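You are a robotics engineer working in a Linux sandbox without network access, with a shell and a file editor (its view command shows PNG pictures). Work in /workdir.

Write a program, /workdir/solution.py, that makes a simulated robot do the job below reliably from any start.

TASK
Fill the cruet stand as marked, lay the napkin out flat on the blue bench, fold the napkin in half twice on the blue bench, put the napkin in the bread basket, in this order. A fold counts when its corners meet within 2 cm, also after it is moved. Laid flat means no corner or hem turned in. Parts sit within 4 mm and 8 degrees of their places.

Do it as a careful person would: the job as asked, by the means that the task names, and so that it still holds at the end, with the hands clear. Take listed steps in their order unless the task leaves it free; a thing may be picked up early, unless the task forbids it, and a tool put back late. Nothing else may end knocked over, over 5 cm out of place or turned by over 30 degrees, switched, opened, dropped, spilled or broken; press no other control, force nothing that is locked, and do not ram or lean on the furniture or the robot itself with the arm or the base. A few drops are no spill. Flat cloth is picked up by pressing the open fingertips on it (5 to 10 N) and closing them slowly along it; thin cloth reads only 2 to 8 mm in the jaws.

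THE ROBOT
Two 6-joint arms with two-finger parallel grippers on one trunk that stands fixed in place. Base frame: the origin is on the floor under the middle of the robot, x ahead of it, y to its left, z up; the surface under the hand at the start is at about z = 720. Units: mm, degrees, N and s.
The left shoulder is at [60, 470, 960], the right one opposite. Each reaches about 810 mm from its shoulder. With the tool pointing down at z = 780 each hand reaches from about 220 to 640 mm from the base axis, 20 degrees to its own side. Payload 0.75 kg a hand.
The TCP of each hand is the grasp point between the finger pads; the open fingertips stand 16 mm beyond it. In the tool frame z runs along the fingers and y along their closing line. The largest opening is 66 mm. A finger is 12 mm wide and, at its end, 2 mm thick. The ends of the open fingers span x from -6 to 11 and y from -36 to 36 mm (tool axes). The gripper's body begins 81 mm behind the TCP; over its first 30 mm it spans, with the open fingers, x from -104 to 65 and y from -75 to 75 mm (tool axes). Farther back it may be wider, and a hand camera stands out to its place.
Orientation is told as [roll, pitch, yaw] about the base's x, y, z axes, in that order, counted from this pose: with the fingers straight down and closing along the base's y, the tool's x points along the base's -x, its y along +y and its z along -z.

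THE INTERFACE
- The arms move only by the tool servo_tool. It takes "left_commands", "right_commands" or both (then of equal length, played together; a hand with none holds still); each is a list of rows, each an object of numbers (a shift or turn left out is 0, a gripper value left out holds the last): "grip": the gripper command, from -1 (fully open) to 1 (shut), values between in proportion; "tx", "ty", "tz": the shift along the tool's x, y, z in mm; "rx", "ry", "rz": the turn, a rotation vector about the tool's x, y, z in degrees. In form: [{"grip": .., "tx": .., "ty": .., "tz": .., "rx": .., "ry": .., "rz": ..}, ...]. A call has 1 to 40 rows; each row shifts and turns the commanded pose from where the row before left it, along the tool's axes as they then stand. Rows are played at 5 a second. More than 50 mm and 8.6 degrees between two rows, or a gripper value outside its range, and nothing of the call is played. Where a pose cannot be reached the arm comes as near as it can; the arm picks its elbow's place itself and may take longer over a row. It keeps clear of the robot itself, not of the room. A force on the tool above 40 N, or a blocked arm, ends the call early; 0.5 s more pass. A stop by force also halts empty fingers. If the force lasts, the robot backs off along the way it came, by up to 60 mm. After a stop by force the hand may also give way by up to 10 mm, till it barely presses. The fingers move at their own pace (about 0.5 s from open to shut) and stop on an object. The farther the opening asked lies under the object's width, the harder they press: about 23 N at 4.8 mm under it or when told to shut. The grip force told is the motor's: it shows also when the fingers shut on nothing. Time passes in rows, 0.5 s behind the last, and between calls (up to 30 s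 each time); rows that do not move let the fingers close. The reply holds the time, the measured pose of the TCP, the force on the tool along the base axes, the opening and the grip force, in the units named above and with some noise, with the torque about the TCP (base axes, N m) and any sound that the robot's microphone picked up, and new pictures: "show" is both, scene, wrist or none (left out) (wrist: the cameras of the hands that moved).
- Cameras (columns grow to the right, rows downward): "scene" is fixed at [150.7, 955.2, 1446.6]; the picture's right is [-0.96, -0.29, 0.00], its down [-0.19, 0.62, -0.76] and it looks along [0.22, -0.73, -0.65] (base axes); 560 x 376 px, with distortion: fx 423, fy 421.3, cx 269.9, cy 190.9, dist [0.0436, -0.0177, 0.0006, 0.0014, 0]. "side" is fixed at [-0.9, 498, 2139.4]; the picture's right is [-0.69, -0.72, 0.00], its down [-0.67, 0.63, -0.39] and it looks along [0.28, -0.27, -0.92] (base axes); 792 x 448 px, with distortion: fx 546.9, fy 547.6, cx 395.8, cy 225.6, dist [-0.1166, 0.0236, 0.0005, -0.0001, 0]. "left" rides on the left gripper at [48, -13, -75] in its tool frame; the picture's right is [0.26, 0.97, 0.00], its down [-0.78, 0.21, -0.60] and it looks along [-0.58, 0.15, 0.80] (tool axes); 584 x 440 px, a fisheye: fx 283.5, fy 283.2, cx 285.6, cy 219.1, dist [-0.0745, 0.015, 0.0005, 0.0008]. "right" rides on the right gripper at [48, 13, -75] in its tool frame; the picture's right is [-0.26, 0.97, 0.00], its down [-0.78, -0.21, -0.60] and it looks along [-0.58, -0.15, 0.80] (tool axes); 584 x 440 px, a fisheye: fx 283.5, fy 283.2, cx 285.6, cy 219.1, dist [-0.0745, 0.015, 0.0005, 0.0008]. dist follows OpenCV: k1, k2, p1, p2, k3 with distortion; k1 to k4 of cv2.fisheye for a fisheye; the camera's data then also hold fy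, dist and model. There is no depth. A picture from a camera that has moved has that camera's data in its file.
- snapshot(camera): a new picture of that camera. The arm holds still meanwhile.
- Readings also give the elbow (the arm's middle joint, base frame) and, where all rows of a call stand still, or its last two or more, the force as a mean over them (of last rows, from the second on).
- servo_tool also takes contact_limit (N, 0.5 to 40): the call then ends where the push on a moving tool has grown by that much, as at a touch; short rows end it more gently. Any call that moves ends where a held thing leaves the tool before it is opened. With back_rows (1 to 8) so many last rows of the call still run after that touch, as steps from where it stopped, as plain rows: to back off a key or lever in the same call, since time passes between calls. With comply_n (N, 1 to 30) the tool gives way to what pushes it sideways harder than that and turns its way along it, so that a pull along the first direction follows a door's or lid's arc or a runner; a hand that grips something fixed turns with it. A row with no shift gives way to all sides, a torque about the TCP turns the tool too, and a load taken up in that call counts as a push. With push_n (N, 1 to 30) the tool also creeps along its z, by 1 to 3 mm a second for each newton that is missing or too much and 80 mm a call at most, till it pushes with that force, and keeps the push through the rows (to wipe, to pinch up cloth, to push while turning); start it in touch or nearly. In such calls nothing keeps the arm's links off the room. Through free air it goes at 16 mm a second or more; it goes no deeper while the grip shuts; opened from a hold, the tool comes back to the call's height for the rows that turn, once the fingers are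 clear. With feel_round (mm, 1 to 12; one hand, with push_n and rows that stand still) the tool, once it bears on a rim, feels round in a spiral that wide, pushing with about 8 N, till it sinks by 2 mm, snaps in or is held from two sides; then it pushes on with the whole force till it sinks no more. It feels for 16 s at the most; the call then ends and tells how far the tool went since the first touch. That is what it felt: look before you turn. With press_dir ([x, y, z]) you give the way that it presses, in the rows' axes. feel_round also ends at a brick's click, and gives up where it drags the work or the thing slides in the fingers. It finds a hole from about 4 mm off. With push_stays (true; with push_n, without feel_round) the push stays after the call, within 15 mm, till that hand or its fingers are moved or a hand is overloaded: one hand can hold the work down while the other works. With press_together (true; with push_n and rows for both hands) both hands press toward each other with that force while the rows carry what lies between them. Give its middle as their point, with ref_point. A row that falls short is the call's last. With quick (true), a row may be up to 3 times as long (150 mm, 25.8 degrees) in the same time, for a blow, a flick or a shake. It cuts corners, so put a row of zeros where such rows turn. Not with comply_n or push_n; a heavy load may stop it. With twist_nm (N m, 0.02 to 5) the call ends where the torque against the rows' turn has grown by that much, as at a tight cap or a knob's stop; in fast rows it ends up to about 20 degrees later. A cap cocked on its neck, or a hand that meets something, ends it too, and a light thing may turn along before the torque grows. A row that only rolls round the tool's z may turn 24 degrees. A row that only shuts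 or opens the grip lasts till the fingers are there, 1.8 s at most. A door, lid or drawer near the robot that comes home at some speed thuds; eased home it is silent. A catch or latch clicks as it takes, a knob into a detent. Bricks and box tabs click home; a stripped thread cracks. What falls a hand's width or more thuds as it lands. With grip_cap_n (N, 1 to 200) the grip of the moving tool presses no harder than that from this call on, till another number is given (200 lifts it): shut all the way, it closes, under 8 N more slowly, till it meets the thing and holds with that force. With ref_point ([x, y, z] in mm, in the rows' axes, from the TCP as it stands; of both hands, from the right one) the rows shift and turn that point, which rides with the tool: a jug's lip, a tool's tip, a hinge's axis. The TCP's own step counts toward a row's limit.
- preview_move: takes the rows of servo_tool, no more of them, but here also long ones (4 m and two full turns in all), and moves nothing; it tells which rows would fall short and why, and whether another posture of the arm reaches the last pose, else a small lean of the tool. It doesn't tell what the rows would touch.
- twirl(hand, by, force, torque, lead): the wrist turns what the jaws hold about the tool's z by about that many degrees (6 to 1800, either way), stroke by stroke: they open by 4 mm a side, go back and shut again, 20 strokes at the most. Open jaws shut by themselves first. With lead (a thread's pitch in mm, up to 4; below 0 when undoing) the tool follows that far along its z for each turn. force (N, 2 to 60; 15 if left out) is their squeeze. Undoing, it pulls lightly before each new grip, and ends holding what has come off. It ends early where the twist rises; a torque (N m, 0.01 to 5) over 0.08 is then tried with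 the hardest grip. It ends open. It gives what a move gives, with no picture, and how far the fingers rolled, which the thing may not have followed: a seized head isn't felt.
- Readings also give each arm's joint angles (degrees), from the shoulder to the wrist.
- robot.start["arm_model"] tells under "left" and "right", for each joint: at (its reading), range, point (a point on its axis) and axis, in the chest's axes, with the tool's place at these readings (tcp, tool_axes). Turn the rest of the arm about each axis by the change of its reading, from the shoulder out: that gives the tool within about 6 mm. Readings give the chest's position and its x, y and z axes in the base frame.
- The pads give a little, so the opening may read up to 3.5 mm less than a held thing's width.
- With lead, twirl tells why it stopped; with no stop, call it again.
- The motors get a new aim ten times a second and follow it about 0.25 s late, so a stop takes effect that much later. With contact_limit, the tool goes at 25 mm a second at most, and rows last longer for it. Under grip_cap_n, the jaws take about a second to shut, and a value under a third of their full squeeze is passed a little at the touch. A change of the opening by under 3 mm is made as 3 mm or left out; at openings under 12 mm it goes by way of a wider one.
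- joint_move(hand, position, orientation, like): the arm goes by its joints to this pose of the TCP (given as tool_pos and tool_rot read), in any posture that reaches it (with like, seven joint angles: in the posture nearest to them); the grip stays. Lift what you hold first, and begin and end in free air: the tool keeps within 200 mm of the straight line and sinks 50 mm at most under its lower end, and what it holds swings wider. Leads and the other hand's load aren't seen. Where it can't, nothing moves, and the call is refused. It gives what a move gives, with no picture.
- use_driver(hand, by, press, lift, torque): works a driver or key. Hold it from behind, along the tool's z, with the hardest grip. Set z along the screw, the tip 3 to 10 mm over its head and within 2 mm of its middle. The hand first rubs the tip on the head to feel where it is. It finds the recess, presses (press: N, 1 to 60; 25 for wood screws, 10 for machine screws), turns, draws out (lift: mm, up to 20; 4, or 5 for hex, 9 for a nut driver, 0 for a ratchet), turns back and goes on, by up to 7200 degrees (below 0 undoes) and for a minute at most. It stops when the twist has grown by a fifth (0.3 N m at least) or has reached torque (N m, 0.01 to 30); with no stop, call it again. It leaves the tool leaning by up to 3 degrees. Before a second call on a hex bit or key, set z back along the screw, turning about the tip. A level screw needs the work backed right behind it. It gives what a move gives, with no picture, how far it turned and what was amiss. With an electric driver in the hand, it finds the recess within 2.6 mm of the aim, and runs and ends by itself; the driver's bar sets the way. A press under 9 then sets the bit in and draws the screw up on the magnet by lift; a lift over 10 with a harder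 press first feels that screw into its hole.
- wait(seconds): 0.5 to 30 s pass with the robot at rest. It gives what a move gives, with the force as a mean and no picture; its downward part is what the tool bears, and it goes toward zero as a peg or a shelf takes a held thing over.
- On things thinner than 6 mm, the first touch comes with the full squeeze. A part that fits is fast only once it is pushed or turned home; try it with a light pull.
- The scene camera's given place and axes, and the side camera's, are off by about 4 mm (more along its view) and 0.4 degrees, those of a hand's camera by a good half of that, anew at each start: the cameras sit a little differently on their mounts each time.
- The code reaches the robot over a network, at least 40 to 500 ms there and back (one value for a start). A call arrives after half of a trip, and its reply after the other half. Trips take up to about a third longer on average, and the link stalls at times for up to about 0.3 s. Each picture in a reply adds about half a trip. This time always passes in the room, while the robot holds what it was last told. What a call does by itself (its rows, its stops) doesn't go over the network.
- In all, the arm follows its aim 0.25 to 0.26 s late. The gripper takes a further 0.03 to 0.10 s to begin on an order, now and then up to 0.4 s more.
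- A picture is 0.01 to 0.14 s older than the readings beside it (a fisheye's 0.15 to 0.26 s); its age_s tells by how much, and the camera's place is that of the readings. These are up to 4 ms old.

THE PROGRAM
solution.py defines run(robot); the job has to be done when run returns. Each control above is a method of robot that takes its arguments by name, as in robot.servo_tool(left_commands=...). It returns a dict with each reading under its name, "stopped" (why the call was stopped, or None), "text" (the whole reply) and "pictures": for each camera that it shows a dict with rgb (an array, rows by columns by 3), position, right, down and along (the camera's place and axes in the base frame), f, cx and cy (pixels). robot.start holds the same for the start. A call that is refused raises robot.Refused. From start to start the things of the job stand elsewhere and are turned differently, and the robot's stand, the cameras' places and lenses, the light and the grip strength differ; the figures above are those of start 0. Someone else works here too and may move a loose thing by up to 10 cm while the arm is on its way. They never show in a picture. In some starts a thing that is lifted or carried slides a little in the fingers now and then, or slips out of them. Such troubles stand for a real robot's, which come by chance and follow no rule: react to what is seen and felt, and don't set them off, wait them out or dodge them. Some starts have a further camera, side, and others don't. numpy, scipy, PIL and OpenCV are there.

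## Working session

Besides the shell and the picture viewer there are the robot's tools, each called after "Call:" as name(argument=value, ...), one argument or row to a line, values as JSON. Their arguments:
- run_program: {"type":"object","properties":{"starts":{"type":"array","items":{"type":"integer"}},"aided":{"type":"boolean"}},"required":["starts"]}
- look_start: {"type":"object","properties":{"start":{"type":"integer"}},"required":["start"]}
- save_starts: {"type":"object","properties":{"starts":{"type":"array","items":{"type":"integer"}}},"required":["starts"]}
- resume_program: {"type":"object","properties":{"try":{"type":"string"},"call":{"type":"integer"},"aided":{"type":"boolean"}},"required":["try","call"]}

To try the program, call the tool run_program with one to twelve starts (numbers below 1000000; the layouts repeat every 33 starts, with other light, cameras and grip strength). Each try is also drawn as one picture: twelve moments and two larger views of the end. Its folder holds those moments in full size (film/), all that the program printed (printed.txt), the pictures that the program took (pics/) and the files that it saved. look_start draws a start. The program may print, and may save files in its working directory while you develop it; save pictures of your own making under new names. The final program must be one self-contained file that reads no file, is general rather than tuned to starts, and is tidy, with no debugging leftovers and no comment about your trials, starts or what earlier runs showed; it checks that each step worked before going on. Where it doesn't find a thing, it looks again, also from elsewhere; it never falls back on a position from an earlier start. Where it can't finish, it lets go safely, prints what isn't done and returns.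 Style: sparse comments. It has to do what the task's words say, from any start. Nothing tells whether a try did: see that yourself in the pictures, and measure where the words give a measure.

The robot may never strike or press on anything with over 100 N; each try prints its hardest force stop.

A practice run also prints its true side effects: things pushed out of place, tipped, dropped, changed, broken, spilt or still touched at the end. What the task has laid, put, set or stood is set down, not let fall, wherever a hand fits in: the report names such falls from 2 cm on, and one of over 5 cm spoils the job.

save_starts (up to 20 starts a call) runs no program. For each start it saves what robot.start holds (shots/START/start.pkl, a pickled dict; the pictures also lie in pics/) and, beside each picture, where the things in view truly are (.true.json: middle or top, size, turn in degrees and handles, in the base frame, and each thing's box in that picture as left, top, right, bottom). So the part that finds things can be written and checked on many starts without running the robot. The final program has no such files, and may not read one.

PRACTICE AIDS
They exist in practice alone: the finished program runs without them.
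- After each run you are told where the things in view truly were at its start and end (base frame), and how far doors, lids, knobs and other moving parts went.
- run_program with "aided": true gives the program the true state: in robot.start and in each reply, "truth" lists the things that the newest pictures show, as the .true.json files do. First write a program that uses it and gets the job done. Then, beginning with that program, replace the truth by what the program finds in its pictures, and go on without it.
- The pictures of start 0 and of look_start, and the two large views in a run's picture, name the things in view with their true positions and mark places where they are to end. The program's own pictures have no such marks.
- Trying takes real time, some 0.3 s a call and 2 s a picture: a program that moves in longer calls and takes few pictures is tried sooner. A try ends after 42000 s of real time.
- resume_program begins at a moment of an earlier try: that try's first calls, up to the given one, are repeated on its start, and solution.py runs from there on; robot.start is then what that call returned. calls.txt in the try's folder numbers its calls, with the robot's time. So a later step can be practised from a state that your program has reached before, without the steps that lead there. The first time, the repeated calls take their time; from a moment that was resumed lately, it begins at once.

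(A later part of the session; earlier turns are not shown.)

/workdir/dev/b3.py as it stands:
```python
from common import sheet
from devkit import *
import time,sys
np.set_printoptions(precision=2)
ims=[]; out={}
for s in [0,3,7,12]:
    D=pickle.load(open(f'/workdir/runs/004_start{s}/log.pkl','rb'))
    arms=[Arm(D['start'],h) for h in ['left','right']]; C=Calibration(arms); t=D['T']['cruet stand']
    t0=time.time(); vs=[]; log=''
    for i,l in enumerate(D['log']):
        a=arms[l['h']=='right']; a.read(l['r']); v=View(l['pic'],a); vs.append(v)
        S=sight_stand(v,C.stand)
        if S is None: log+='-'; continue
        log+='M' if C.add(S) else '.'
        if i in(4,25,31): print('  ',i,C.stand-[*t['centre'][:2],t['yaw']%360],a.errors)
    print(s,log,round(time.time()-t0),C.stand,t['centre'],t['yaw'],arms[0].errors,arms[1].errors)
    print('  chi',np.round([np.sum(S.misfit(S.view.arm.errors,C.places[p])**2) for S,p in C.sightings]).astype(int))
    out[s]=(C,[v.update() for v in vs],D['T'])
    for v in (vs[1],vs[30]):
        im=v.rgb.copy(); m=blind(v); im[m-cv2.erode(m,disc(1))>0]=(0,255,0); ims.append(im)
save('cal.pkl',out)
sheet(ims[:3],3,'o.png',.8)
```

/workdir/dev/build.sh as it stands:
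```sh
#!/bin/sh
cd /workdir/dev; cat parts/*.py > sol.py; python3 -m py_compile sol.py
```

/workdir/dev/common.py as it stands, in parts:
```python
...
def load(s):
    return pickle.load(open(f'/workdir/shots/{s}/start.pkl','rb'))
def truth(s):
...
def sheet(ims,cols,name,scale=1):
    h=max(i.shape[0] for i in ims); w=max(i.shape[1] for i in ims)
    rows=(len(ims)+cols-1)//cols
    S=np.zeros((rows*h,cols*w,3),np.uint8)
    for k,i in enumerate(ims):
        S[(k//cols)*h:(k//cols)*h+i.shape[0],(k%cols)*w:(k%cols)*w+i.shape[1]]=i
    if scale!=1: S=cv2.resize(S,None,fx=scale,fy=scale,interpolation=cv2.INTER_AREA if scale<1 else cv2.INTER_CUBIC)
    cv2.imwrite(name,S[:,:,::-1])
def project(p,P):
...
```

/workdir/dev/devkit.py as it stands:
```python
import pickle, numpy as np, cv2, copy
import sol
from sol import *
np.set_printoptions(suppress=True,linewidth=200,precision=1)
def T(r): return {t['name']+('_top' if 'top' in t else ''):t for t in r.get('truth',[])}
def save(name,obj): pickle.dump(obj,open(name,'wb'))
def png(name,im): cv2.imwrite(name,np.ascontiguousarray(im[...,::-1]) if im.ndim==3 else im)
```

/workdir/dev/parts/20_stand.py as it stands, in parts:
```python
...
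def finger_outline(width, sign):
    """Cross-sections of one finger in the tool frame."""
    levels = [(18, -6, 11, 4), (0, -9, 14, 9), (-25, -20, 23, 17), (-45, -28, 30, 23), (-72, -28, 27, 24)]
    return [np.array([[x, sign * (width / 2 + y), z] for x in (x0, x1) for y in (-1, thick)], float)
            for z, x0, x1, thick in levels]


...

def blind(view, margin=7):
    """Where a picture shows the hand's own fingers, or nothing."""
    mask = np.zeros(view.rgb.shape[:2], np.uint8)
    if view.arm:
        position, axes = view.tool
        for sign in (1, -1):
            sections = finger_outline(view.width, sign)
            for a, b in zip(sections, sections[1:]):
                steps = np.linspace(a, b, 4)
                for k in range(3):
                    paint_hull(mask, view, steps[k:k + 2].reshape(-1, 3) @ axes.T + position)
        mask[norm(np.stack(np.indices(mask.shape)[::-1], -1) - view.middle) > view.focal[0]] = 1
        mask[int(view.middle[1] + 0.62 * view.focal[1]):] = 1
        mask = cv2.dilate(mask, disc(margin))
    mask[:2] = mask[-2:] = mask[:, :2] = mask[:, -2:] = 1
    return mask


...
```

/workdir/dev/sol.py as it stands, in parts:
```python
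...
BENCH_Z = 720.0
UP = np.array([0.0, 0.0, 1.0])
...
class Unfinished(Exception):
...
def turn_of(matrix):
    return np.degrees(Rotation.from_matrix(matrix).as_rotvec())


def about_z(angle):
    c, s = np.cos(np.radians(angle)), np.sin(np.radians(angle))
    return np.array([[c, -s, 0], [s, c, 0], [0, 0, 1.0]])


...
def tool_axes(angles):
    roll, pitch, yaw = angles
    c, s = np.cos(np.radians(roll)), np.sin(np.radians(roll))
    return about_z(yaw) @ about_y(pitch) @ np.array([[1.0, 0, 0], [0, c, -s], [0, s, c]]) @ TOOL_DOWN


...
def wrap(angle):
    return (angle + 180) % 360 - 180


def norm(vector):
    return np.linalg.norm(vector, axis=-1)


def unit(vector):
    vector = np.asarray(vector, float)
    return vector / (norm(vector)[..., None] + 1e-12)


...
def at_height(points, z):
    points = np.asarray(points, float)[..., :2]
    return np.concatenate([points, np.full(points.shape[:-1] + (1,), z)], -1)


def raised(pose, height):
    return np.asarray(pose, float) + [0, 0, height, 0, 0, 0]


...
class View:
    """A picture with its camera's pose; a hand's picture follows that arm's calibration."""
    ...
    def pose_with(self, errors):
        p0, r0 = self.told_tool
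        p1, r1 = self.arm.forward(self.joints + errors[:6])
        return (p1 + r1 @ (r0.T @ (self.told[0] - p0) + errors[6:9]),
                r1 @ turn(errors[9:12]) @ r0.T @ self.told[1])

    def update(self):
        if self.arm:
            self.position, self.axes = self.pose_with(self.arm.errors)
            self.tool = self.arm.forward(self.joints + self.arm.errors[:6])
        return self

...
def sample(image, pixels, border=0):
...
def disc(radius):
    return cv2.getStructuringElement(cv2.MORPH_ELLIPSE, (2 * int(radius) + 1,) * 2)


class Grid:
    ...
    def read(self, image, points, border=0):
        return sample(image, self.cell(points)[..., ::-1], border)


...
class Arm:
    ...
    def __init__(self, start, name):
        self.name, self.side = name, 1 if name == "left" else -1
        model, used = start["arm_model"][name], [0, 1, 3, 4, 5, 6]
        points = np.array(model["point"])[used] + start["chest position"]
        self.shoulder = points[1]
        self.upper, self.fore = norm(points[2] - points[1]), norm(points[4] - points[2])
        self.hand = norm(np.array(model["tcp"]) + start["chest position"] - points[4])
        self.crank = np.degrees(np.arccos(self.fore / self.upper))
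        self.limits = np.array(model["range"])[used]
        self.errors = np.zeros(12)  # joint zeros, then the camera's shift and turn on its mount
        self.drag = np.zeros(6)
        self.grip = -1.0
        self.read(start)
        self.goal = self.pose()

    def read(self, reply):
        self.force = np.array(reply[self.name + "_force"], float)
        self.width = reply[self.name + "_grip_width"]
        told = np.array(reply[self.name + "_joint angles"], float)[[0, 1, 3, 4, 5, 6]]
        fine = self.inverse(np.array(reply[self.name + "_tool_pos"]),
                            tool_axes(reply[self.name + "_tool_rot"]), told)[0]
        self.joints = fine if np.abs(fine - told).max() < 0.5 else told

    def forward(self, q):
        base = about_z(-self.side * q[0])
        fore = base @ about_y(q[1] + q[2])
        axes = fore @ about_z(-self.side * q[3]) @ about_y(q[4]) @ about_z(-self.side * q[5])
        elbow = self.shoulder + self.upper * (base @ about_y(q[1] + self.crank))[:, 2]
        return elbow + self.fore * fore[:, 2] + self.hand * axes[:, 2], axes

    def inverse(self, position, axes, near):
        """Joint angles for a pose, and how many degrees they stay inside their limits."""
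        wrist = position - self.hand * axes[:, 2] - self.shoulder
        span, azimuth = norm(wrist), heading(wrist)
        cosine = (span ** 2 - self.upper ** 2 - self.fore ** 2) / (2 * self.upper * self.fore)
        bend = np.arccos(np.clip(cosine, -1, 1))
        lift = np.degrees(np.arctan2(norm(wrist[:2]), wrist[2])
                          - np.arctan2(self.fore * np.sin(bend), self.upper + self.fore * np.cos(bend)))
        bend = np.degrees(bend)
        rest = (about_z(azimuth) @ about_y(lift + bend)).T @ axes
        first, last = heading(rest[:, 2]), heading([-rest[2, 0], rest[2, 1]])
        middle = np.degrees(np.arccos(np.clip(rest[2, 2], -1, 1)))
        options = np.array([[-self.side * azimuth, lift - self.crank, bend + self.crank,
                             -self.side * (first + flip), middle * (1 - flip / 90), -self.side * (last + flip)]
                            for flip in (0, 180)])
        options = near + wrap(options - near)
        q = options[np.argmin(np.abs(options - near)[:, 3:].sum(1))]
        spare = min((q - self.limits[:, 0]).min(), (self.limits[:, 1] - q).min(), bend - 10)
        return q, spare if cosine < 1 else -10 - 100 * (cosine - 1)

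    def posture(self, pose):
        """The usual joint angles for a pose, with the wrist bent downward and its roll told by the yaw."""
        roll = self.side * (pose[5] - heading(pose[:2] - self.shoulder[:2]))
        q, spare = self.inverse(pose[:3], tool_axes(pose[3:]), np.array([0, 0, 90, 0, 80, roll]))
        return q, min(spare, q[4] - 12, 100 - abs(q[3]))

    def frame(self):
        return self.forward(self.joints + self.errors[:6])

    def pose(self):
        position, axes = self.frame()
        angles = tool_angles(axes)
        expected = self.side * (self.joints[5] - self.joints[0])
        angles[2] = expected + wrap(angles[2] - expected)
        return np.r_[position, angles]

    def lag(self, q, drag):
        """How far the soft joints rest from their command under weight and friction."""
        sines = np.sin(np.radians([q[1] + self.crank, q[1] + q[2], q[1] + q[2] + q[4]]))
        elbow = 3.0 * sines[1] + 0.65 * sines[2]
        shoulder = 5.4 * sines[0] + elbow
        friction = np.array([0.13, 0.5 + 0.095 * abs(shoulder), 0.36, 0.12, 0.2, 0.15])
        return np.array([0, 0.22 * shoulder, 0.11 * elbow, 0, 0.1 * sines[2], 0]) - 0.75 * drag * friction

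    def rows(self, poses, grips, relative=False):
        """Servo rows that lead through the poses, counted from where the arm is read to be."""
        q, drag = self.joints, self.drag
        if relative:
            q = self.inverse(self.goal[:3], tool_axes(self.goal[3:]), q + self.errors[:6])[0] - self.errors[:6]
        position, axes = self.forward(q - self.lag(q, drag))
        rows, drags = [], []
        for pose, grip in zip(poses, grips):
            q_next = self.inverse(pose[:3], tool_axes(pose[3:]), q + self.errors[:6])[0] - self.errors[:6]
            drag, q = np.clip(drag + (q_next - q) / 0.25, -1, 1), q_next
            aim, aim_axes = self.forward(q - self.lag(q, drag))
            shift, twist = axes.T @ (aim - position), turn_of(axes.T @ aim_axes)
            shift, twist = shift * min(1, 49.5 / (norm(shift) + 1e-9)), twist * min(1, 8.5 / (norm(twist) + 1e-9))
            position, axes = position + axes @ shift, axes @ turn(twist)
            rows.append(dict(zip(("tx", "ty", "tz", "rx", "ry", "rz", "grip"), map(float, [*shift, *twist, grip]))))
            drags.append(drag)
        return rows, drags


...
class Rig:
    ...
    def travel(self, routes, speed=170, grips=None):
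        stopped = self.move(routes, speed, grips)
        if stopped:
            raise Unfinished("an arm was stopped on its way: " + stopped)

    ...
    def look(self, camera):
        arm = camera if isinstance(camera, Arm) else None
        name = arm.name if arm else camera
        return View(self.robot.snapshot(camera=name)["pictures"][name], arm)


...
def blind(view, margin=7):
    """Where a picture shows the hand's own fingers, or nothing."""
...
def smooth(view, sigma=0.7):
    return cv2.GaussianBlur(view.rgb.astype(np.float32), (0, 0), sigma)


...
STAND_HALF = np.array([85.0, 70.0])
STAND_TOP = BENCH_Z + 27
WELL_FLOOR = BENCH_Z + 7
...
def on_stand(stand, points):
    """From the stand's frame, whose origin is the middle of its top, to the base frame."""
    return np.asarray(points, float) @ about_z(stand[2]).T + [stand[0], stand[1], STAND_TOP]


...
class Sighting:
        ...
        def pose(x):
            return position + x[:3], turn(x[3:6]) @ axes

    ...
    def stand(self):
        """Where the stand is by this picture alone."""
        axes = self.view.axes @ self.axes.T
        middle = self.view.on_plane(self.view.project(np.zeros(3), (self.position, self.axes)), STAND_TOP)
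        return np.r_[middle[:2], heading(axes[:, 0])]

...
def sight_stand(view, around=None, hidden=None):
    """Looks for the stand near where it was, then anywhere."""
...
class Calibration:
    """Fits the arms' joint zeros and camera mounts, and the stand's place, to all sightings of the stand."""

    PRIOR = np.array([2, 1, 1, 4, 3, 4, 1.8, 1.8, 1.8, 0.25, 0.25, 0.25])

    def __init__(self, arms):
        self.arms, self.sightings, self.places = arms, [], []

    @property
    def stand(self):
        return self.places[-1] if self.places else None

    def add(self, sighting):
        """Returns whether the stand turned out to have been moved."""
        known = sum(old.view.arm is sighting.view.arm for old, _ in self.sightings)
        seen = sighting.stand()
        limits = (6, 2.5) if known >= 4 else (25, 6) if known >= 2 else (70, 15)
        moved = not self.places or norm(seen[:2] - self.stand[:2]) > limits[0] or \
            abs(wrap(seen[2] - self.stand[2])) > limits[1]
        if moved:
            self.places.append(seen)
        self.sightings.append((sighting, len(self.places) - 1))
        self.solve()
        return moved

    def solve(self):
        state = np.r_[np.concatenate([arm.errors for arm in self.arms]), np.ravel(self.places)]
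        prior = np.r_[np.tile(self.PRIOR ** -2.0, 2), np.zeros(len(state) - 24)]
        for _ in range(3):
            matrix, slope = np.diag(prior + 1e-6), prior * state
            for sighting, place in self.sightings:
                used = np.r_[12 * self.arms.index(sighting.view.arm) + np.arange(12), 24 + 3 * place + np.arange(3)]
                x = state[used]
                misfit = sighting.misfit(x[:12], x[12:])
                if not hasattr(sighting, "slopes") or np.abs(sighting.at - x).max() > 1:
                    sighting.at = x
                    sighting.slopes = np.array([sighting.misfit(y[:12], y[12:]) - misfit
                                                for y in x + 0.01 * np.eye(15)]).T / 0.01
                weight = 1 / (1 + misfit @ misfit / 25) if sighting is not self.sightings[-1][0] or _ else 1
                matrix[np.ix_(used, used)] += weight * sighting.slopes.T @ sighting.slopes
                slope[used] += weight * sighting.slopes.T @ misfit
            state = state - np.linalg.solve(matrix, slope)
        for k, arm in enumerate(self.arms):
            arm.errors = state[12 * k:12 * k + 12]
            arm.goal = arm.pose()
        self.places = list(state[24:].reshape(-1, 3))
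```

```bash
cd /workdir/dev; python3 - <<'E'
s=open('parts/10_base.py').read()
s=s.replace('''        p1, r1 = self.arm.forward(self.joints + errors[:6])
''','''        p1, r1 = self.arm.frame(self.joints, errors)
''').replace("self.tool = self.arm.forward(self.joints + self.arm.errors[:6])","self.tool = self.arm.frame(self.joints)")
s=s.replace("np.zeros(12)  # joint zeros, then the camera's shift and turn on its mount","np.zeros(15)  # joint zeros, the camera's shift and turn on its mount, the shoulder's shift")
s=s.replace('''    def frame(self):
        return self.forward(self.joints + self.errors[:6])
''','''    def frame(self, joints=None, errors=None):
        errors = self.errors if errors is None else errors
        position, axes = self.forward((self.joints if joints is None else joints) + errors[:6])
        return position + errors[12:], axes

    def solve(self, pose, near):
        """The joint readings at which the tool truly has this pose."""
        q, spare = self.inverse(pose[:3] - self.errors[12:], tool_axes(pose[3:]), near + self.errors[:6])
        q = q - self.errors[:6]
        return q, min(spare, (q - self.limits[:, 0]).min(), (self.limits[:, 1] - q).min(), q[2] - self.crank - 10)
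''')
s=s.replace("q, spare = self.inverse(pose[:3], tool_axes(pose[3:]), np.array([0, 0, 90, 0, 80, roll]))","q, spare = self.solve(pose, np.array([0, 0, 90, 0, 80, roll]))")
s=s.replace("q = self.inverse(self.goal[:3], tool_axes(self.goal[3:]), q + self.errors[:6])[0] - self.errors[:6]","q = self.solve(self.goal, q)[0]")
s=s.replace("q_next = self.inverse(pose[:3], tool_axes(pose[3:]), q + self.errors[:6])[0] - self.errors[:6]","q_next = self.solve(pose, q)[0]")
s=s.replace('''        spare = min((q - self.limits[:, 0]).min(), (self.limits[:, 1] - q).min(), bend - 10)
        return q, spare if cosine < 1 else -10 - 100 * (cosine - 1)''','''        return q, bend - 10 if cosine < 1 else -10 - 100 * (cosine - 1)''')
s=s.replace('"""Joint angles for a pose, and how many degrees they stay inside their limits."""','"""Joint angles for a pose, and how many degrees the elbow is from being stretched."""')
s=s.replace('"""The joint readings at which the tool truly has this pose."""','"""The readings at which the tool truly has this pose, and how many degrees the joints have to spare."""')
s=s.replace("- 0.75 * drag * friction","- drag * friction")
open('parts/10_base.py','w').write(s)
s=open('parts/20_stand.py').read()
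s=s.replace("STAND_TOP = BENCH_Z + 27","STAND_TOP = BENCH_Z + 28")
s=s.replace("0.25, 0.25, 0.25])","0.25, 0.25, 0.25, 8, 8, 3])").replace("np.zeros(len(state) - 24)","np.zeros(len(state) - 30)")
s=s.replace("np.r_[12 * self.arms.index(sighting.view.arm) + np.arange(12), 24 + 3 * place + np.arange(3)]","np.r_[15 * self.arms.index(sighting.view.arm) + np.arange(15), 30 + 3 * place + np.arange(3)]")
s=s.replace("x[:12], x[12:]","x[:15], x[15:]").replace("y[:12], y[12:]","y[:15], y[15:]").replace("np.eye(15)","np.eye(18)").replace("state[12 * k:12 * k + 12]","state[15 * k:15 * k + 15]").replace("state[24:]","state[30:]")
s=s.replace("""        for _ in range(3):
            matrix""","""        for again in range(3):
            matrix""").replace("if sighting is not self.sightings[-1][0] or _ else 1","if again or sighting is not self.sightings[-1][0] else 1")
s=s.replace('''        moved = not self.places or norm(seen[:2] - self.stand[:2]) > limits[0] or \\
            abs(wrap(seen[2] - self.stand[2])) > limits[1]
        if moved:
''','''        same = [norm(seen[:2] - place[:2]) < limits[0] and abs(wrap(seen[2] - place[2])) < limits[1]
                for place in self.places]
        moved = not any(same[-1:])
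        if moved and len(same) > 1 and same[-2]:
            self.places.pop()
            self.sightings = [entry for entry in self.sightings if entry[1] < len(self.places)]
        elif moved:
''')
s=s.replace("if known >= 4 else (25, 6) if known >= 2 else (70, 15)","if known >= 5 else (30, 6) if known >= 2 else (90, 15)")
open('parts/20_stand.py','w').write(s)
E
./build.sh; python3 b3.py | grep -v '^ '; cat > b5.py <<'E'
from common import sheet
from devkit import *
import sol
out=pickle.load(open('cal.pkl','rb'))
data=[]
for s,(C,vs,Tr) in out.items():
    for a in C.arms:
        V=[v for v in vs if v.arm is a]; m=np.percentile([v.rgb.max(2) for v in V],40,axis=0)<60
        m=ndimage.binary_fill_holes(m&(np.arange(440)[:,None]<380))
        data.append((V[0],m))
def outline(P):
    def f(width,sign): return [np.array([[x0,sign*(width/2-1),z],[x0,sign*(width/2+t),z],[x1,sign*(width/2-1+i),z],[x2,sign*(width/2+t),z]],float) for z,x0,x1,t,x2,i in P]
    return f
P=np.array([(17,-5,10,3,10,0),(0,-9,12,7,12,0),(-25,-20,18,14,18,0),(-45,-28,26,21,26,0),(-72,-28,24,24,24,0)],float)
def cost(P):
    sol.finger_outline=outline(P); c=0
    for v,m in data:
        b=blind(v,0)[60:340,60:520]>0; mm=m[60:340,60:520]; c+=3*(mm&~b).sum()+(b&~mm).sum()
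    return c
best=cost(P); print(best)
for it in range(3):
    for i in range(5):
        for j in [0,1,2,3,4]:
            for d in (-2,2):
                while True:
                    Q=P.copy(); Q[i,j]+=d/(1+(it>0)); c=cost(Q)
                    if c<best-30: best,P=c,Q
                    else: break
    print(best,P[:,:5].tolist())
sol.finger_outline=outline(P); ims=[]
for v,m in data[:3]:
    im=v.rgb.copy(); m=blind(v,0); im[m-cv2.erode(m,disc(1))>0]=(0,255,0); ims.append(im)
sheet(ims,3,'o.png',.8)
E
time python3 b5.py
```

```text
0 M.................-...-....-.---......-....-..-..... 10 [329.84 358.99 -68.  ] [320.0, 361.0, 798.0] -67.0 [ 2.09  0.42 -0.78 -4.51 -2.88  1.16  1.61  0.97 -0.43  0.22 -0.19 -0.03 -3.06 -1.09 -1.56] [-1.01  0.27 -0.17  0.22  2.23 -2.09  1.2   1.32 -4.56 -0.05 -0.23 -0.02  3.06  1.09  1.38]
3 M................-.......--...-..-..-..-....MM-MM... 13 [350.46 405.66 -90.45] [340.0, 410.0, 798.0] -90.0 [ 0.42 -0.03 -0.37 -0.42 -2.08  5.93 -0.81  0.9  -3.47  0.11 -0.1  -0.03  1.   -2.86 -1.16] [ 1.45  0.44 -0.11 -6.81 -0.44 -2.92 -2.3   2.03  1.47 -0.06 -0.11 -0.06 -1.    2.86  0.37]
7 M.....-.-.....................-...-...-.-..........- 9 [283.16 277.53 -78.52] [279.0, 280.0, 798.0] -78.0 [-0.34 -0.55  0.47  1.44 -1.33 -0.41  0.01  2.42 -0.25  0.22 -0.23 -0.04  0.86 -0.59 -0.38] [ 0.55  0.02  0.07 -2.41 -0.68  4.09 -1.83  1.54  1.39 -0.09 -0.23 -0.01 -0.86  0.59 -0.89]
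12 M..............-....-....--..MM......-..-........... 10 [302.98 310.09 -75.17] [308.0, 309.0, 798.0] -75.0 [-0.04 -0.31  0.14  0.    1.64 -1.03 -0.16  0.26 -0.88  0.09  0.09  0.   -0.23  1.61 -0.72] [-0.23 -0.39  0.23  1.6   0.94  1.15  2.53  3.09 -1.67  0.02 -0.22 -0.03  0.23 -1.61  1.03]
111410
90843 [[11.0, 1.0, 10.0, 1.0, 10.0], [0.0, -1.0, 12.0, 9.0, 12.0], [-25.0, -8.0, 18.0, 14.0, 18.0], [-49.0, -14.0, 26.0, 21.0, 26.0], [-72.0, -28.0, 24.0, 24.0, 24.0]]
88924 [[12.0, -1.0, 10.0, 1.0, 10.0], [0.0, -2.0, 12.0, 8.0, 12.0], [-25.0, -8.0, 18.0, 15.0, 18.0], [-50.0, -14.0, 26.0, 22.0, 26.0], [-72.0, -28.0, 24.0, 24.0, 24.0]]
88875 [[12.0, -1.0, 10.0, 0.0, 10.0], [0.0, -2.0, 12.0, 8.0, 12.0], [-25.0, -8.0, 18.0, 15.0, 18.0], [-50.0, -14.0, 26.0, 22.0, 26.0], [-72.0, -28.0, 24.0, 24.0, 24.0]]
real	0m12.554s
user	0m12.601s
sys	0m0.148s
```

View /workdir/dev/o.png

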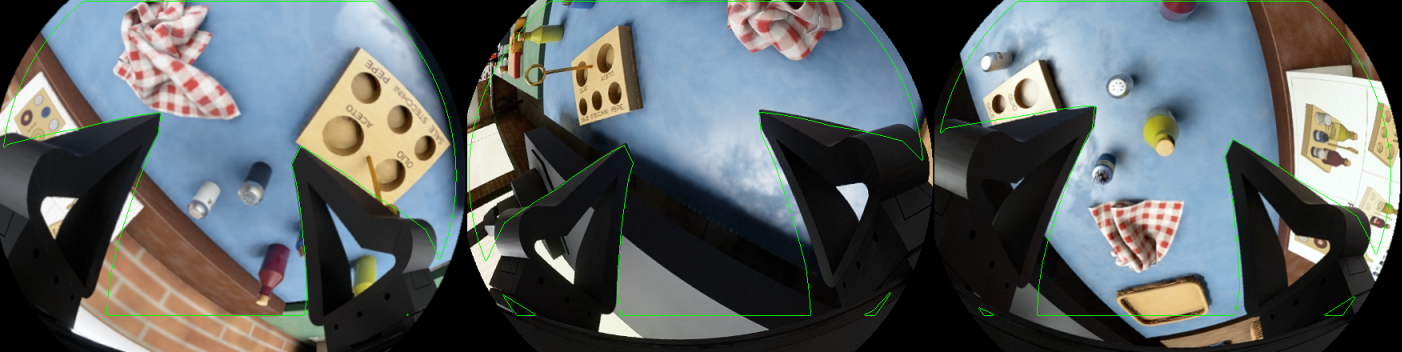

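```bash
cd /workdir
cd dev; python3 - <<'E'
s=open('parts/20_stand.py').read()
s=s.replace("[(18, -6, 11, 4), (0, -9, 14, 9), (-25, -20, 23, 17), (-45, -28, 30, 23), (-72, -28, 27, 24)]","[(16, -2, 10, 2), (0, -3, 12, 8), (-25, -9, 18, 15), (-50, -15, 27, 22), (-72, -28, 25, 24)]")
s=s.replace("def blind(view, margin=7)","def blind(view, margin=6)")
open('parts/20_stand.py','w').write(s)
E
cat >> devkit.py <<'E'
def inside(P,stand,Tr):
    t=Tr['cruet stand']; P=np.array(P,float)
    return (P-[*t['centre'][:2],0])@about_z(stand[2]-t['yaw']).T+[*stand[:2],0]
E
./build.sh; cat > b6.py <<'E'
from common import sheet
from devkit import *
out=pickle.load(open('cal.pkl','rb')); rows=[[],[]]
for n in ['pepper shaker','salt shaker','vinegar flask','toothpick pot','oil flask']:
    L=[]
    for s,(C,vs,Tr) in out.items():
        c=inside(Tr[n]['centre'],C.places[0],Tr)
        for v in vs:
            d=v.position-c; el=np.degrees(np.arctan2(d[2],norm(d[:2]))); h=Tr[n]['size'][2]/2
            if sample(blind(v,12),v.project(np.array([c+[0,0,z] for z in (-h,0,h)])),1).max()==0: L.append((np.cos(np.radians(el))**4/norm(d),s,v,c,d,el))
    L.sort(key=lambda x:-x[0]); L=[L[0],[l for l in L if l[1]!=L[0][1]][0]]
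    for k,(_,s,v,c,d,el) in enumerate(L):
        e=unit([d[1],-d[0],0]); print(n,s,round(el),round(norm(d)))
        m=3 if 'flask' in n else 5
        A,Z=np.meshgrid(np.arange(-120,120)/m,(np.arange(460,0,-1)-50)/m); P=at_height(c,720)+A[...,None]*e+Z[...,None]*UP
        im=sample(v.rgb,v.project(P))
        for g in range(-20,30,10): im[::4,120+g*m]=(255,255,0) if g else (255,0,0)
        for g in range(0,140 if m==3 else 80,10): im[410-g*m,::4]=(255,255,0) if g%50 else (255,0,0)
        rows[k].append(im)
sheet(rows[0]+rows[1],5,'o.png')
E
python3 b6.py
```

```text
pepper shaker 7 16 297
pepper shaker 0 11 346
salt shaker 0 20 356
salt shaker 12 14 409
vinegar flask 7 7 410
vinegar flask 3 8 504
toothpick pot 3 18 281
toothpick pot 0 8 470
oil flask 3 13 312
oil flask 7 8 385
```

View /workdir/dev/o.png

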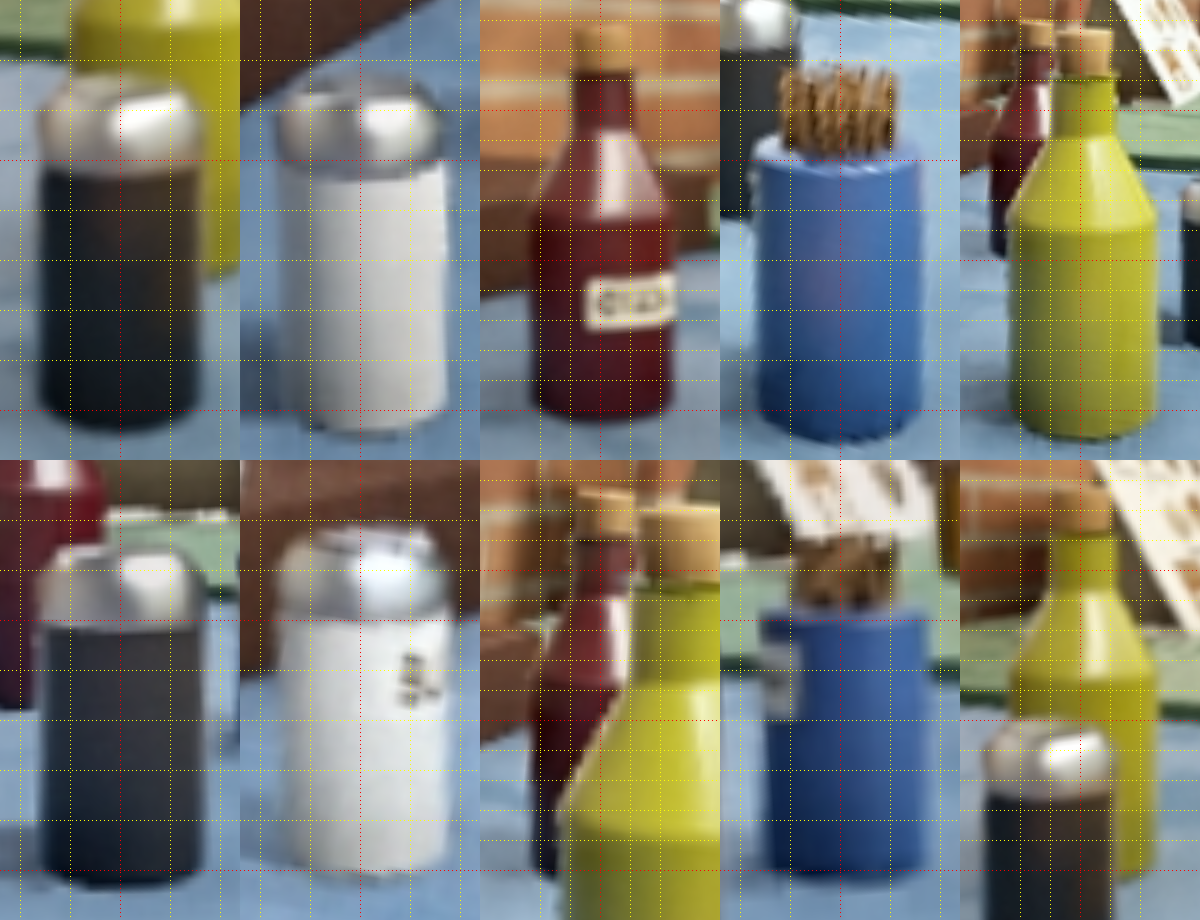

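```bash
cd /workdir
cd dev; cat > b7.py <<'E'
from common import sheet,load,truth
from devkit import *
ims=[]
def drawbox(im,v,lo,hi,col):
    for a in range(3):
        for i in (0,1):
            for j in (0,1):
                P=np.zeros((400,3)); P[:,a]=np.linspace(lo[a],hi[a],400); b,c=(a+1)%3,(a+2)%3
                P[:,b]=(lo,hi)[i][b]; P[:,c]=(lo,hi)[j][c]
                for u in (v.project(P[::4])*1.5+.25).astype(int):
                    if 0<=u[0]<im.shape[1] and 0<=u[1]<im.shape[0]: im[u[1],u[0]]=col
for s in [4,13,1,0]:
    st=load(s); v=View(st['pictures']['scene']); b=truth(s)['blue bench_top']['top']
    im=cv2.resize((255*(v.rgb/255.)**.6).astype(np.uint8),None,fx=1.5,fy=1.5)
    drawbox(im,v,(-250,-600,793),(160,600,833),(0,255,0))
    drawbox(im,v,(b[0]+275,b[1]-640,720),(b[0]+420,b[1]+640,770),(255,255,0))
    drawbox(im,v,(b[0]-265,b[1]-640,720),(b[0]+265,b[1]+640,720),(255,0,0))
    ims.append(im)
sheet(ims,2,'o.png')
for s in range(40):
    t=truth(s)
    if 'leaflet' in t: print(s,t['leaflet'],t.get('blue bench_top'))
E
python3 b7.py
```

```text
13 {'name': 'leaflet', 'centre': [764.0, 90.0, 903.0], 'size': [420.0, 193.0, 265.0], 'yaw': -90.0, 'tilt': 0, 'foot_top_z': [770.0, 1035.0], 'box': [17, 268, 281, 386]} {'name': 'blue bench', 'top': [390.0, 60.0, 720.0], 'size': [1280.0, 530.0], 'yaw': -90.0}
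23 {'name': 'leaflet', 'centre': [773.0, -56.0, 903.0], 'size': [420.0, 193.0, 265.0], 'yaw': -90.0, 'tilt': 0, 'foot_top_z': [770.0, 1035.0], 'box': [31, 31, 181, 212]} {'name': 'blue bench', 'top': [390.0, -40.0, 720.0], 'size': [1280.0, 530.0], 'yaw': -90.0}
```

View /workdir/dev/o.png

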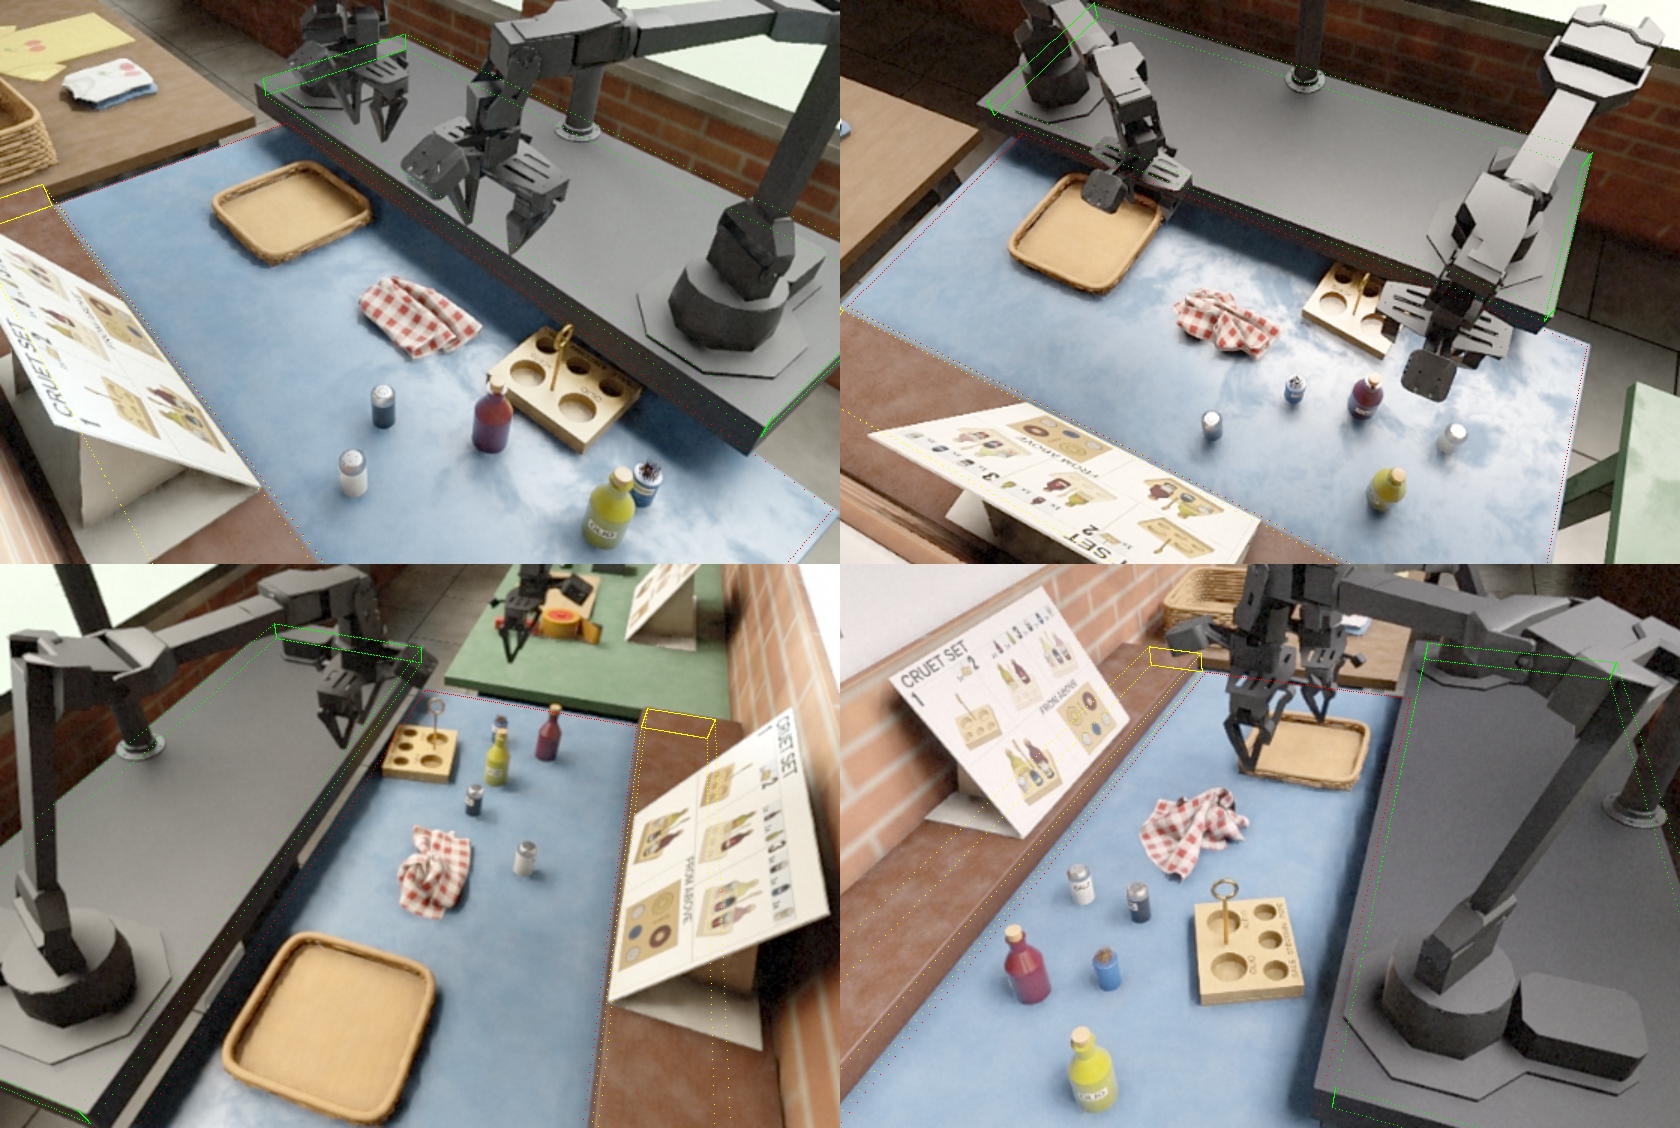

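```bash
cd /workdir/dev; cat > b8.py <<'E'
from common import sheet,load,truth
from devkit import *
V=[]
for s in range(40):
    st=load(s); b=truth(s)['bread basket_top']['top']
    for c in ['scene','side']:
        v=View(st['pictures'][c]); g=np.log(smooth(v,1).mean(2)+15); gx,gy=cv2.Sobel(g,-1,1,0),cv2.Sobel(g,-1,0,1)
        V.append((v,np.minimum(np.hypot(gx,gy),.5),b[0]+85,b[1]+320))
ims=[]
for name,xs,zs in [('deck',np.arange(140,220,1.),np.arange(770,860,1.)),('ledge',np.arange(240,320,1.),np.arange(700,790,1.)),('front',np.arange(-305,-225,1.),np.arange(670,760,1.))]:
    X,Z,Y=np.meshgrid(xs,zs,np.arange(-400,400,25.)); S=0
    for v,G,bx,by in V:
        P=np.stack([X+(0 if name=='deck' else bx),Y+(0 if name=='deck' else by),Z],-1); S=S+sample(G,v.project(P)).mean(-1)
    pk=np.argwhere((S==ndimage.maximum_filter(S,15))&(S>.75*S.max())); print(name,[(xs[j],zs[i],round(float(S[i,j]),1)) for i,j in pk])
    ims.append(cv2.resize(np.repeat((255*(S-S.min())/np.ptp(S)).astype(np.uint8)[::-1,:,None],3,2),None,fx=3,fy=3))
sheet(ims,3,'o.png')
E
python3 b8.py
```

```text
deck [(np.float64(206.0), np.float64(788.0), 30.8), (np.float64(181.0), np.float64(838.0), 32.1)]
ledge [(np.float64(274.0), np.float64(721.0), 35.2), (np.float64(276.0), np.float64(766.0), 32.7)]
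front [(np.float64(-226.0), np.float64(675.0), 23.9), (np.float64(-230.0), np.float64(714.0), 24.3), (np.float64(-230.0), np.float64(735.0), 24.6)]
```

```bash
cd /workdir
cat > solution.py <<'E'
import sys; sys.path.insert(0,'/workdir/dev')
from devkit import *
def run(robot):
    g=Rig(robot); L,R=g.arms
    def prev(poses):
        p,A=L.frame(); rows=[]
        for q in poses:
            B=tool_axes(q[3:]); rows.append(dict(zip(('tx','ty','tz','rx','ry','rz'),map(float,[*(A.T@(q[:3]-p)),*turn_of(A.T@B)])))); p,A=q[:3],B
        return robot.preview_move(left_commands=rows)['text']
    shown=0
    for yaw,pitch in [(0,0),(0,-25),(-90,0),(-90,-35),(-180,0),(-180,-30),(-135,-30),(90,-35),(-45,0)]:
        out=[]
        for x in range(180,330,10):
            t=prev([np.array([350,300,950,0,pitch,yaw/2]),np.array([350,300,950,0,pitch,yaw]),np.array([x,300,950,0,pitch,yaw]),np.array([x,300,773,0,pitch,yaw])])
            ok='fall short' not in t
            if not ok and shown<2 or ok and shown==2: print(t[:300]); shown+=1
            if ok: break
            last=t
        print(yaw,pitch,x,last[22:130])
E
```

```text
(no output)
```

Call:
run_program(
  starts=[13],
)

```text
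start 13: the program ran to its end; ended at 9 s after 54 calls; force stops 0; side effects: none; picture: runs/007_start13/film.png
truly, at the start (base frame, mm): cruet stand middle [234.0, 306.0, 798.0], turned -98.0 degrees; oil flask middle [539.0, 452.0, 783.0], turned 42.0 degrees; vinegar flask middle [414.0, 375.0, 783.0], turned 113.0 degrees; salt shaker middle [412.0, 523.0, 752.0], turned -50.0 degrees; pepper shaker middle [565.0, 165.0, 752.0], turned -130.0 degrees; toothpick pot middle [445.0, 262.0, 753.0], turned 147.0 degrees; napkin middle [377.0, 78.0, 740.0], its own corners [[325.0, 77.0, 730.0], [384.0, -19.0, 722.0], [369.0, 91.0, 768.0], [355.0, 195.0, 721.0]], 16% lying open; blue bench top [390.0, 60.0, 720.0], turned -90.0 degrees; bread basket top [305.0, -260.0, 726.0], turned -90.0 degrees; bread basket middle [305.0, -260.0, 735.0], turned -90.0 degrees; leaflet middle [764.0, 90.0, 903.0], turned -90.0 degrees
truly, at the end (base frame, mm): cruet stand middle [234.0, 306.0, 798.0], turned -98.0 degrees; oil flask middle [539.0, 452.0, 783.0], turned 42.0 degrees; vinegar flask middle [414.0, 375.0, 783.0], turned 113.0 degrees; salt shaker middle [412.0, 523.0, 752.0], turned -50.0 degrees; pepper shaker middle [565.0, 165.0, 752.0], turned -130.0 degrees; toothpick pot middle [445.0, 262.0, 753.0], turned 147.0 degrees; napkin middle [377.0, 78.0, 740.0], its own corners [[325.0, 77.0, 730.0], [384.0, -19.0, 722.0], [369.0, 91.0, 768.0], [355.0, 195.0, 721.0]], 16% lying open; blue bench top [390.0, 60.0, 720.0], turned -90.0 degrees; bread basket top [305.0, -260.0, 726.0], turned -90.0 degrees; bread basket middle [305.0, -260.0, 735.0], turned -90.0 degrees; leaflet middle [764.0, 90.0, 903.0], turned -90.0 degrees
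left hand would fall short: row 4 (row 4: the arm would meet the robot's body; short by 79.0 mm and 0.0 degrees; no clear posture reaches the last pose from here)
left hand would fall short: row 4 (row 4: the arm would meet the robot's body; short by 37.0 mm and 0.0 degrees; no clear posture reaches the last pose from here; it does with the tool turned by [0.0, 15.0, 0.0] degrees about the base axes)
every row is in reach
0 0 210 hort: row 4 (row 4: the arm would meet the robot's body; short by 15.0 mm and 0.0 degrees; no clear posture 
0 -25 270 hort: row 4 (row 4: the arm would meet the robot's body; short by 18.0 mm and 0.0 degrees; no clear posture 
-90 0 240 hort: row 4 (row 4: the arm would meet the robot's body; short by 26.0 mm and 0.0 degrees; no clear posture 
-90 -35 250 hort: row 4 (row 4: the arm would meet the robot's body; short by 11.0 mm and 0.0 degrees; no clear posture 
-180 0 200 hort: row 4 (row 4: the arm would meet the robot's body; short by 32.0 mm and 0.0 degrees; no clear posture 
-180 -30 190 hort: row 4 (row 4: the arm would meet the robot's body; short by 74.0 mm and 0.0 degrees; no clear posture 
-135 -30 220 hort: row 4 (row 4: the arm would meet the robot's body; short by 47.0 mm and 0.0 degrees; no clear posture 
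90 -35 250 hort: row 4 (row 4: the arm would meet the robot's body; short by 11.0 mm and 0.0 degrees; no clear posture 
-45 0 240 hort: row 4 (row 4: the arm would meet the robot's body; short by 20.0 mm and 0.0 degrees; no clear posture
```

```bash
cd /workdir
cd dev; cat > parts/50_survey.py <<'E'


# ---------------------------------------------------------------- looking around

def camera_on_tool(arm):
    """The hand camera's place, and the middle of its free field of view, in the tool frame."""
    return np.array([48.0, -13.0 * arm.side, -75.0]), unit([-0.2, 0.05 * arm.side, 0.98])


def viewpoint(arm, target, yaw, slant, distance):
    """The pose from which the hand's camera sees the target along a ray that leans toward yaw."""
    place, ray = camera_on_tool(arm)
    angles = np.array([0.0, 11.5 - slant, yaw])
    return np.r_[np.asarray(target) - tool_axes(angles) @ (place + distance * ray), angles]


def in_reach(arm, poses, spare=8):
    return all(arm.posture(pose)[1] > spare for pose in np.atleast_2d(poses))


class Survey:
    def __init__(self, rig):
        self.rig, self.calibration = rig, Calibration(rig.arms)

    def parking(self, arm):
        return np.array([380, arm.side * 520, 1080, 0, 0, 0.0])

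    def go(self, arm, pose, floor=930):
        """To a pose high over the bench, rising first where the hand is low."""
        route = [pose]
        if arm.goal[2] < min(floor, pose[2]) - 5:
            route.insert(0, within_reach(arm, raised(arm.goal, min(floor, pose[2]) - arm.goal[2])))
        self.rig.travel({arm: route}, speed=220)

    def park(self, arm):
        self.go(arm, self.parking(arm))

    def see(self, arm, pose):
        self.go(arm, pose)
        return self.rig.look(arm)

    def see_stand(self, view, hidden=None):
        sighting = sight_stand(view, self.calibration.stand, hidden)
        if sighting:
            self.calibration.add(sighting)
        return sighting

    def find_stand(self):
        left = self.rig.left
        for x, y in [(320, 330), (320, 130), (320, 530), (500, 330), (500, 130), (500, 530)]:
            view = self.see(left, viewpoint(left, [x, y, STAND_TOP], 0, 11.5 + (x - 320) / 12, 400))
            if self.see_stand(view):
                return view
        raise Unfinished("the cruet stand was not found")

    def calibrate(self, arm, plan, wanted):
        """Sees the stand in several postures; plan lists (yaw, slant, distance)."""
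        views, seen = [], 0
        for yaw, slant, distance in plan:
            middle = on_stand(self.calibration.stand, np.zeros(3))
            options = [viewpoint(arm, middle, yaw, slant + more, distance + farther)
                       for farther in range(0, 301, 30) for more in (0, 8, 16, 24, -10)]
            options = [pose for pose in options if in_reach(arm, pose, 15) and pose[2] > 915 and pose[0] > 270]
            if options:
                views.append(self.see(arm, options[0]))
                seen += self.see_stand(views[-1]) is not None
            if seen >= wanted:
                break
        if seen < 4:
            raise Unfinished("the %s hand could not see the cruet stand" % arm.name)
        return views

    def calibrate_both(self):
        left, right = self.rig.arms
        self.park(right)
        views = [self.find_stand()]
        self.park(left)
        self.calibrate(right, [(60, 35, 300), (30, 25, 300), (100, 30, 300), (140, 35, 300), (85, 55, 420),
                               (60, 50, 480), (110, 45, 350), (45, 40, 350), (75, 40, 330)], 6)
        self.park(right)
        views += self.calibrate(left, [(80, 30, 300), (140, 15, 280), (20, 0, 270), (-60, 35, 320), (-120, 25, 300),
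                                       (-170, 35, 380), (-90, 5, 270), (-30, 20, 300), (40, 20, 300)], 7)
        return views

    def sweep(self):
        """Pictures of the bench around the stand."""
        left, views = self.rig.left, []
        for x, across, yaw in [(400, 160, 30), (560, 130, 0), (620, -130, -15), (450, -170, -45)]:
            target = [x, self.calibration.stand[1] + across, BENCH_Z]
            pose = viewpoint(left, target, yaw, 28, 400)
            views.append(self.see(left, within_reach(left, np.r_[max(pose[0], 290), pose[1:]])))
        return views


def within_reach(arm, pose, spare=10):
    """The pose, drawn toward the shoulder as far as needed."""
    inward = np.r_[unit(arm.shoulder[:2] - pose[:2]), np.zeros(4)]
    for back in range(0, 300, 10):
        if in_reach(arm, pose + back * inward, spare):
            return pose + back * inward
    return pose
E
./build.sh; cat >> devkit.py <<'E'
LOG=[]
def watch(g,limit=14):
    play=g.play
    def p(paths,grips=None,relative=False,**k):
        q0={a:a.joints.copy() for a in paths}; d0={a:a.drag.copy() for a in paths}
        st=play(paths,grips,relative,**k)
        for a,path in paths.items():
            e=a.pose()-path[-1]; LOG.append((a.name,q0[a],d0[a],a.solve(path[-1],a.joints)[0],a.joints.copy(),a.drag.copy(),len(path),st,list(k),e))
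            if not st and not k and (norm(e[:3])>limit or norm(e[3:])>5): print('OFF',a.name,g.reply['time_s'],path[-1],e,round(a.posture(path[-1])[1]))
        return st
    g.play=p
def strip(g):
    g.robot=None; g.__dict__.pop('play',None); g.__dict__.pop('look',None); g.reply=None
E
cat > ../solution.py <<'E'
import sys; sys.path.insert(0,'/workdir/dev')
from devkit import *
def run(robot):
    g=Rig(robot); watch(g); S=Survey(g)
    views=S.calibrate_both()+S.sweep()
    C=S.calibration; print(len(C.places),[sum(s.view.arm is a for s,p in C.sightings) for a in g.arms],C.stand)
    save('log.pkl',dict(C=C,views=[v.update() for v in views],T=T(robot.start),T1=T(g.reply),LOG=LOG))
E
```

```text
(no output)
```

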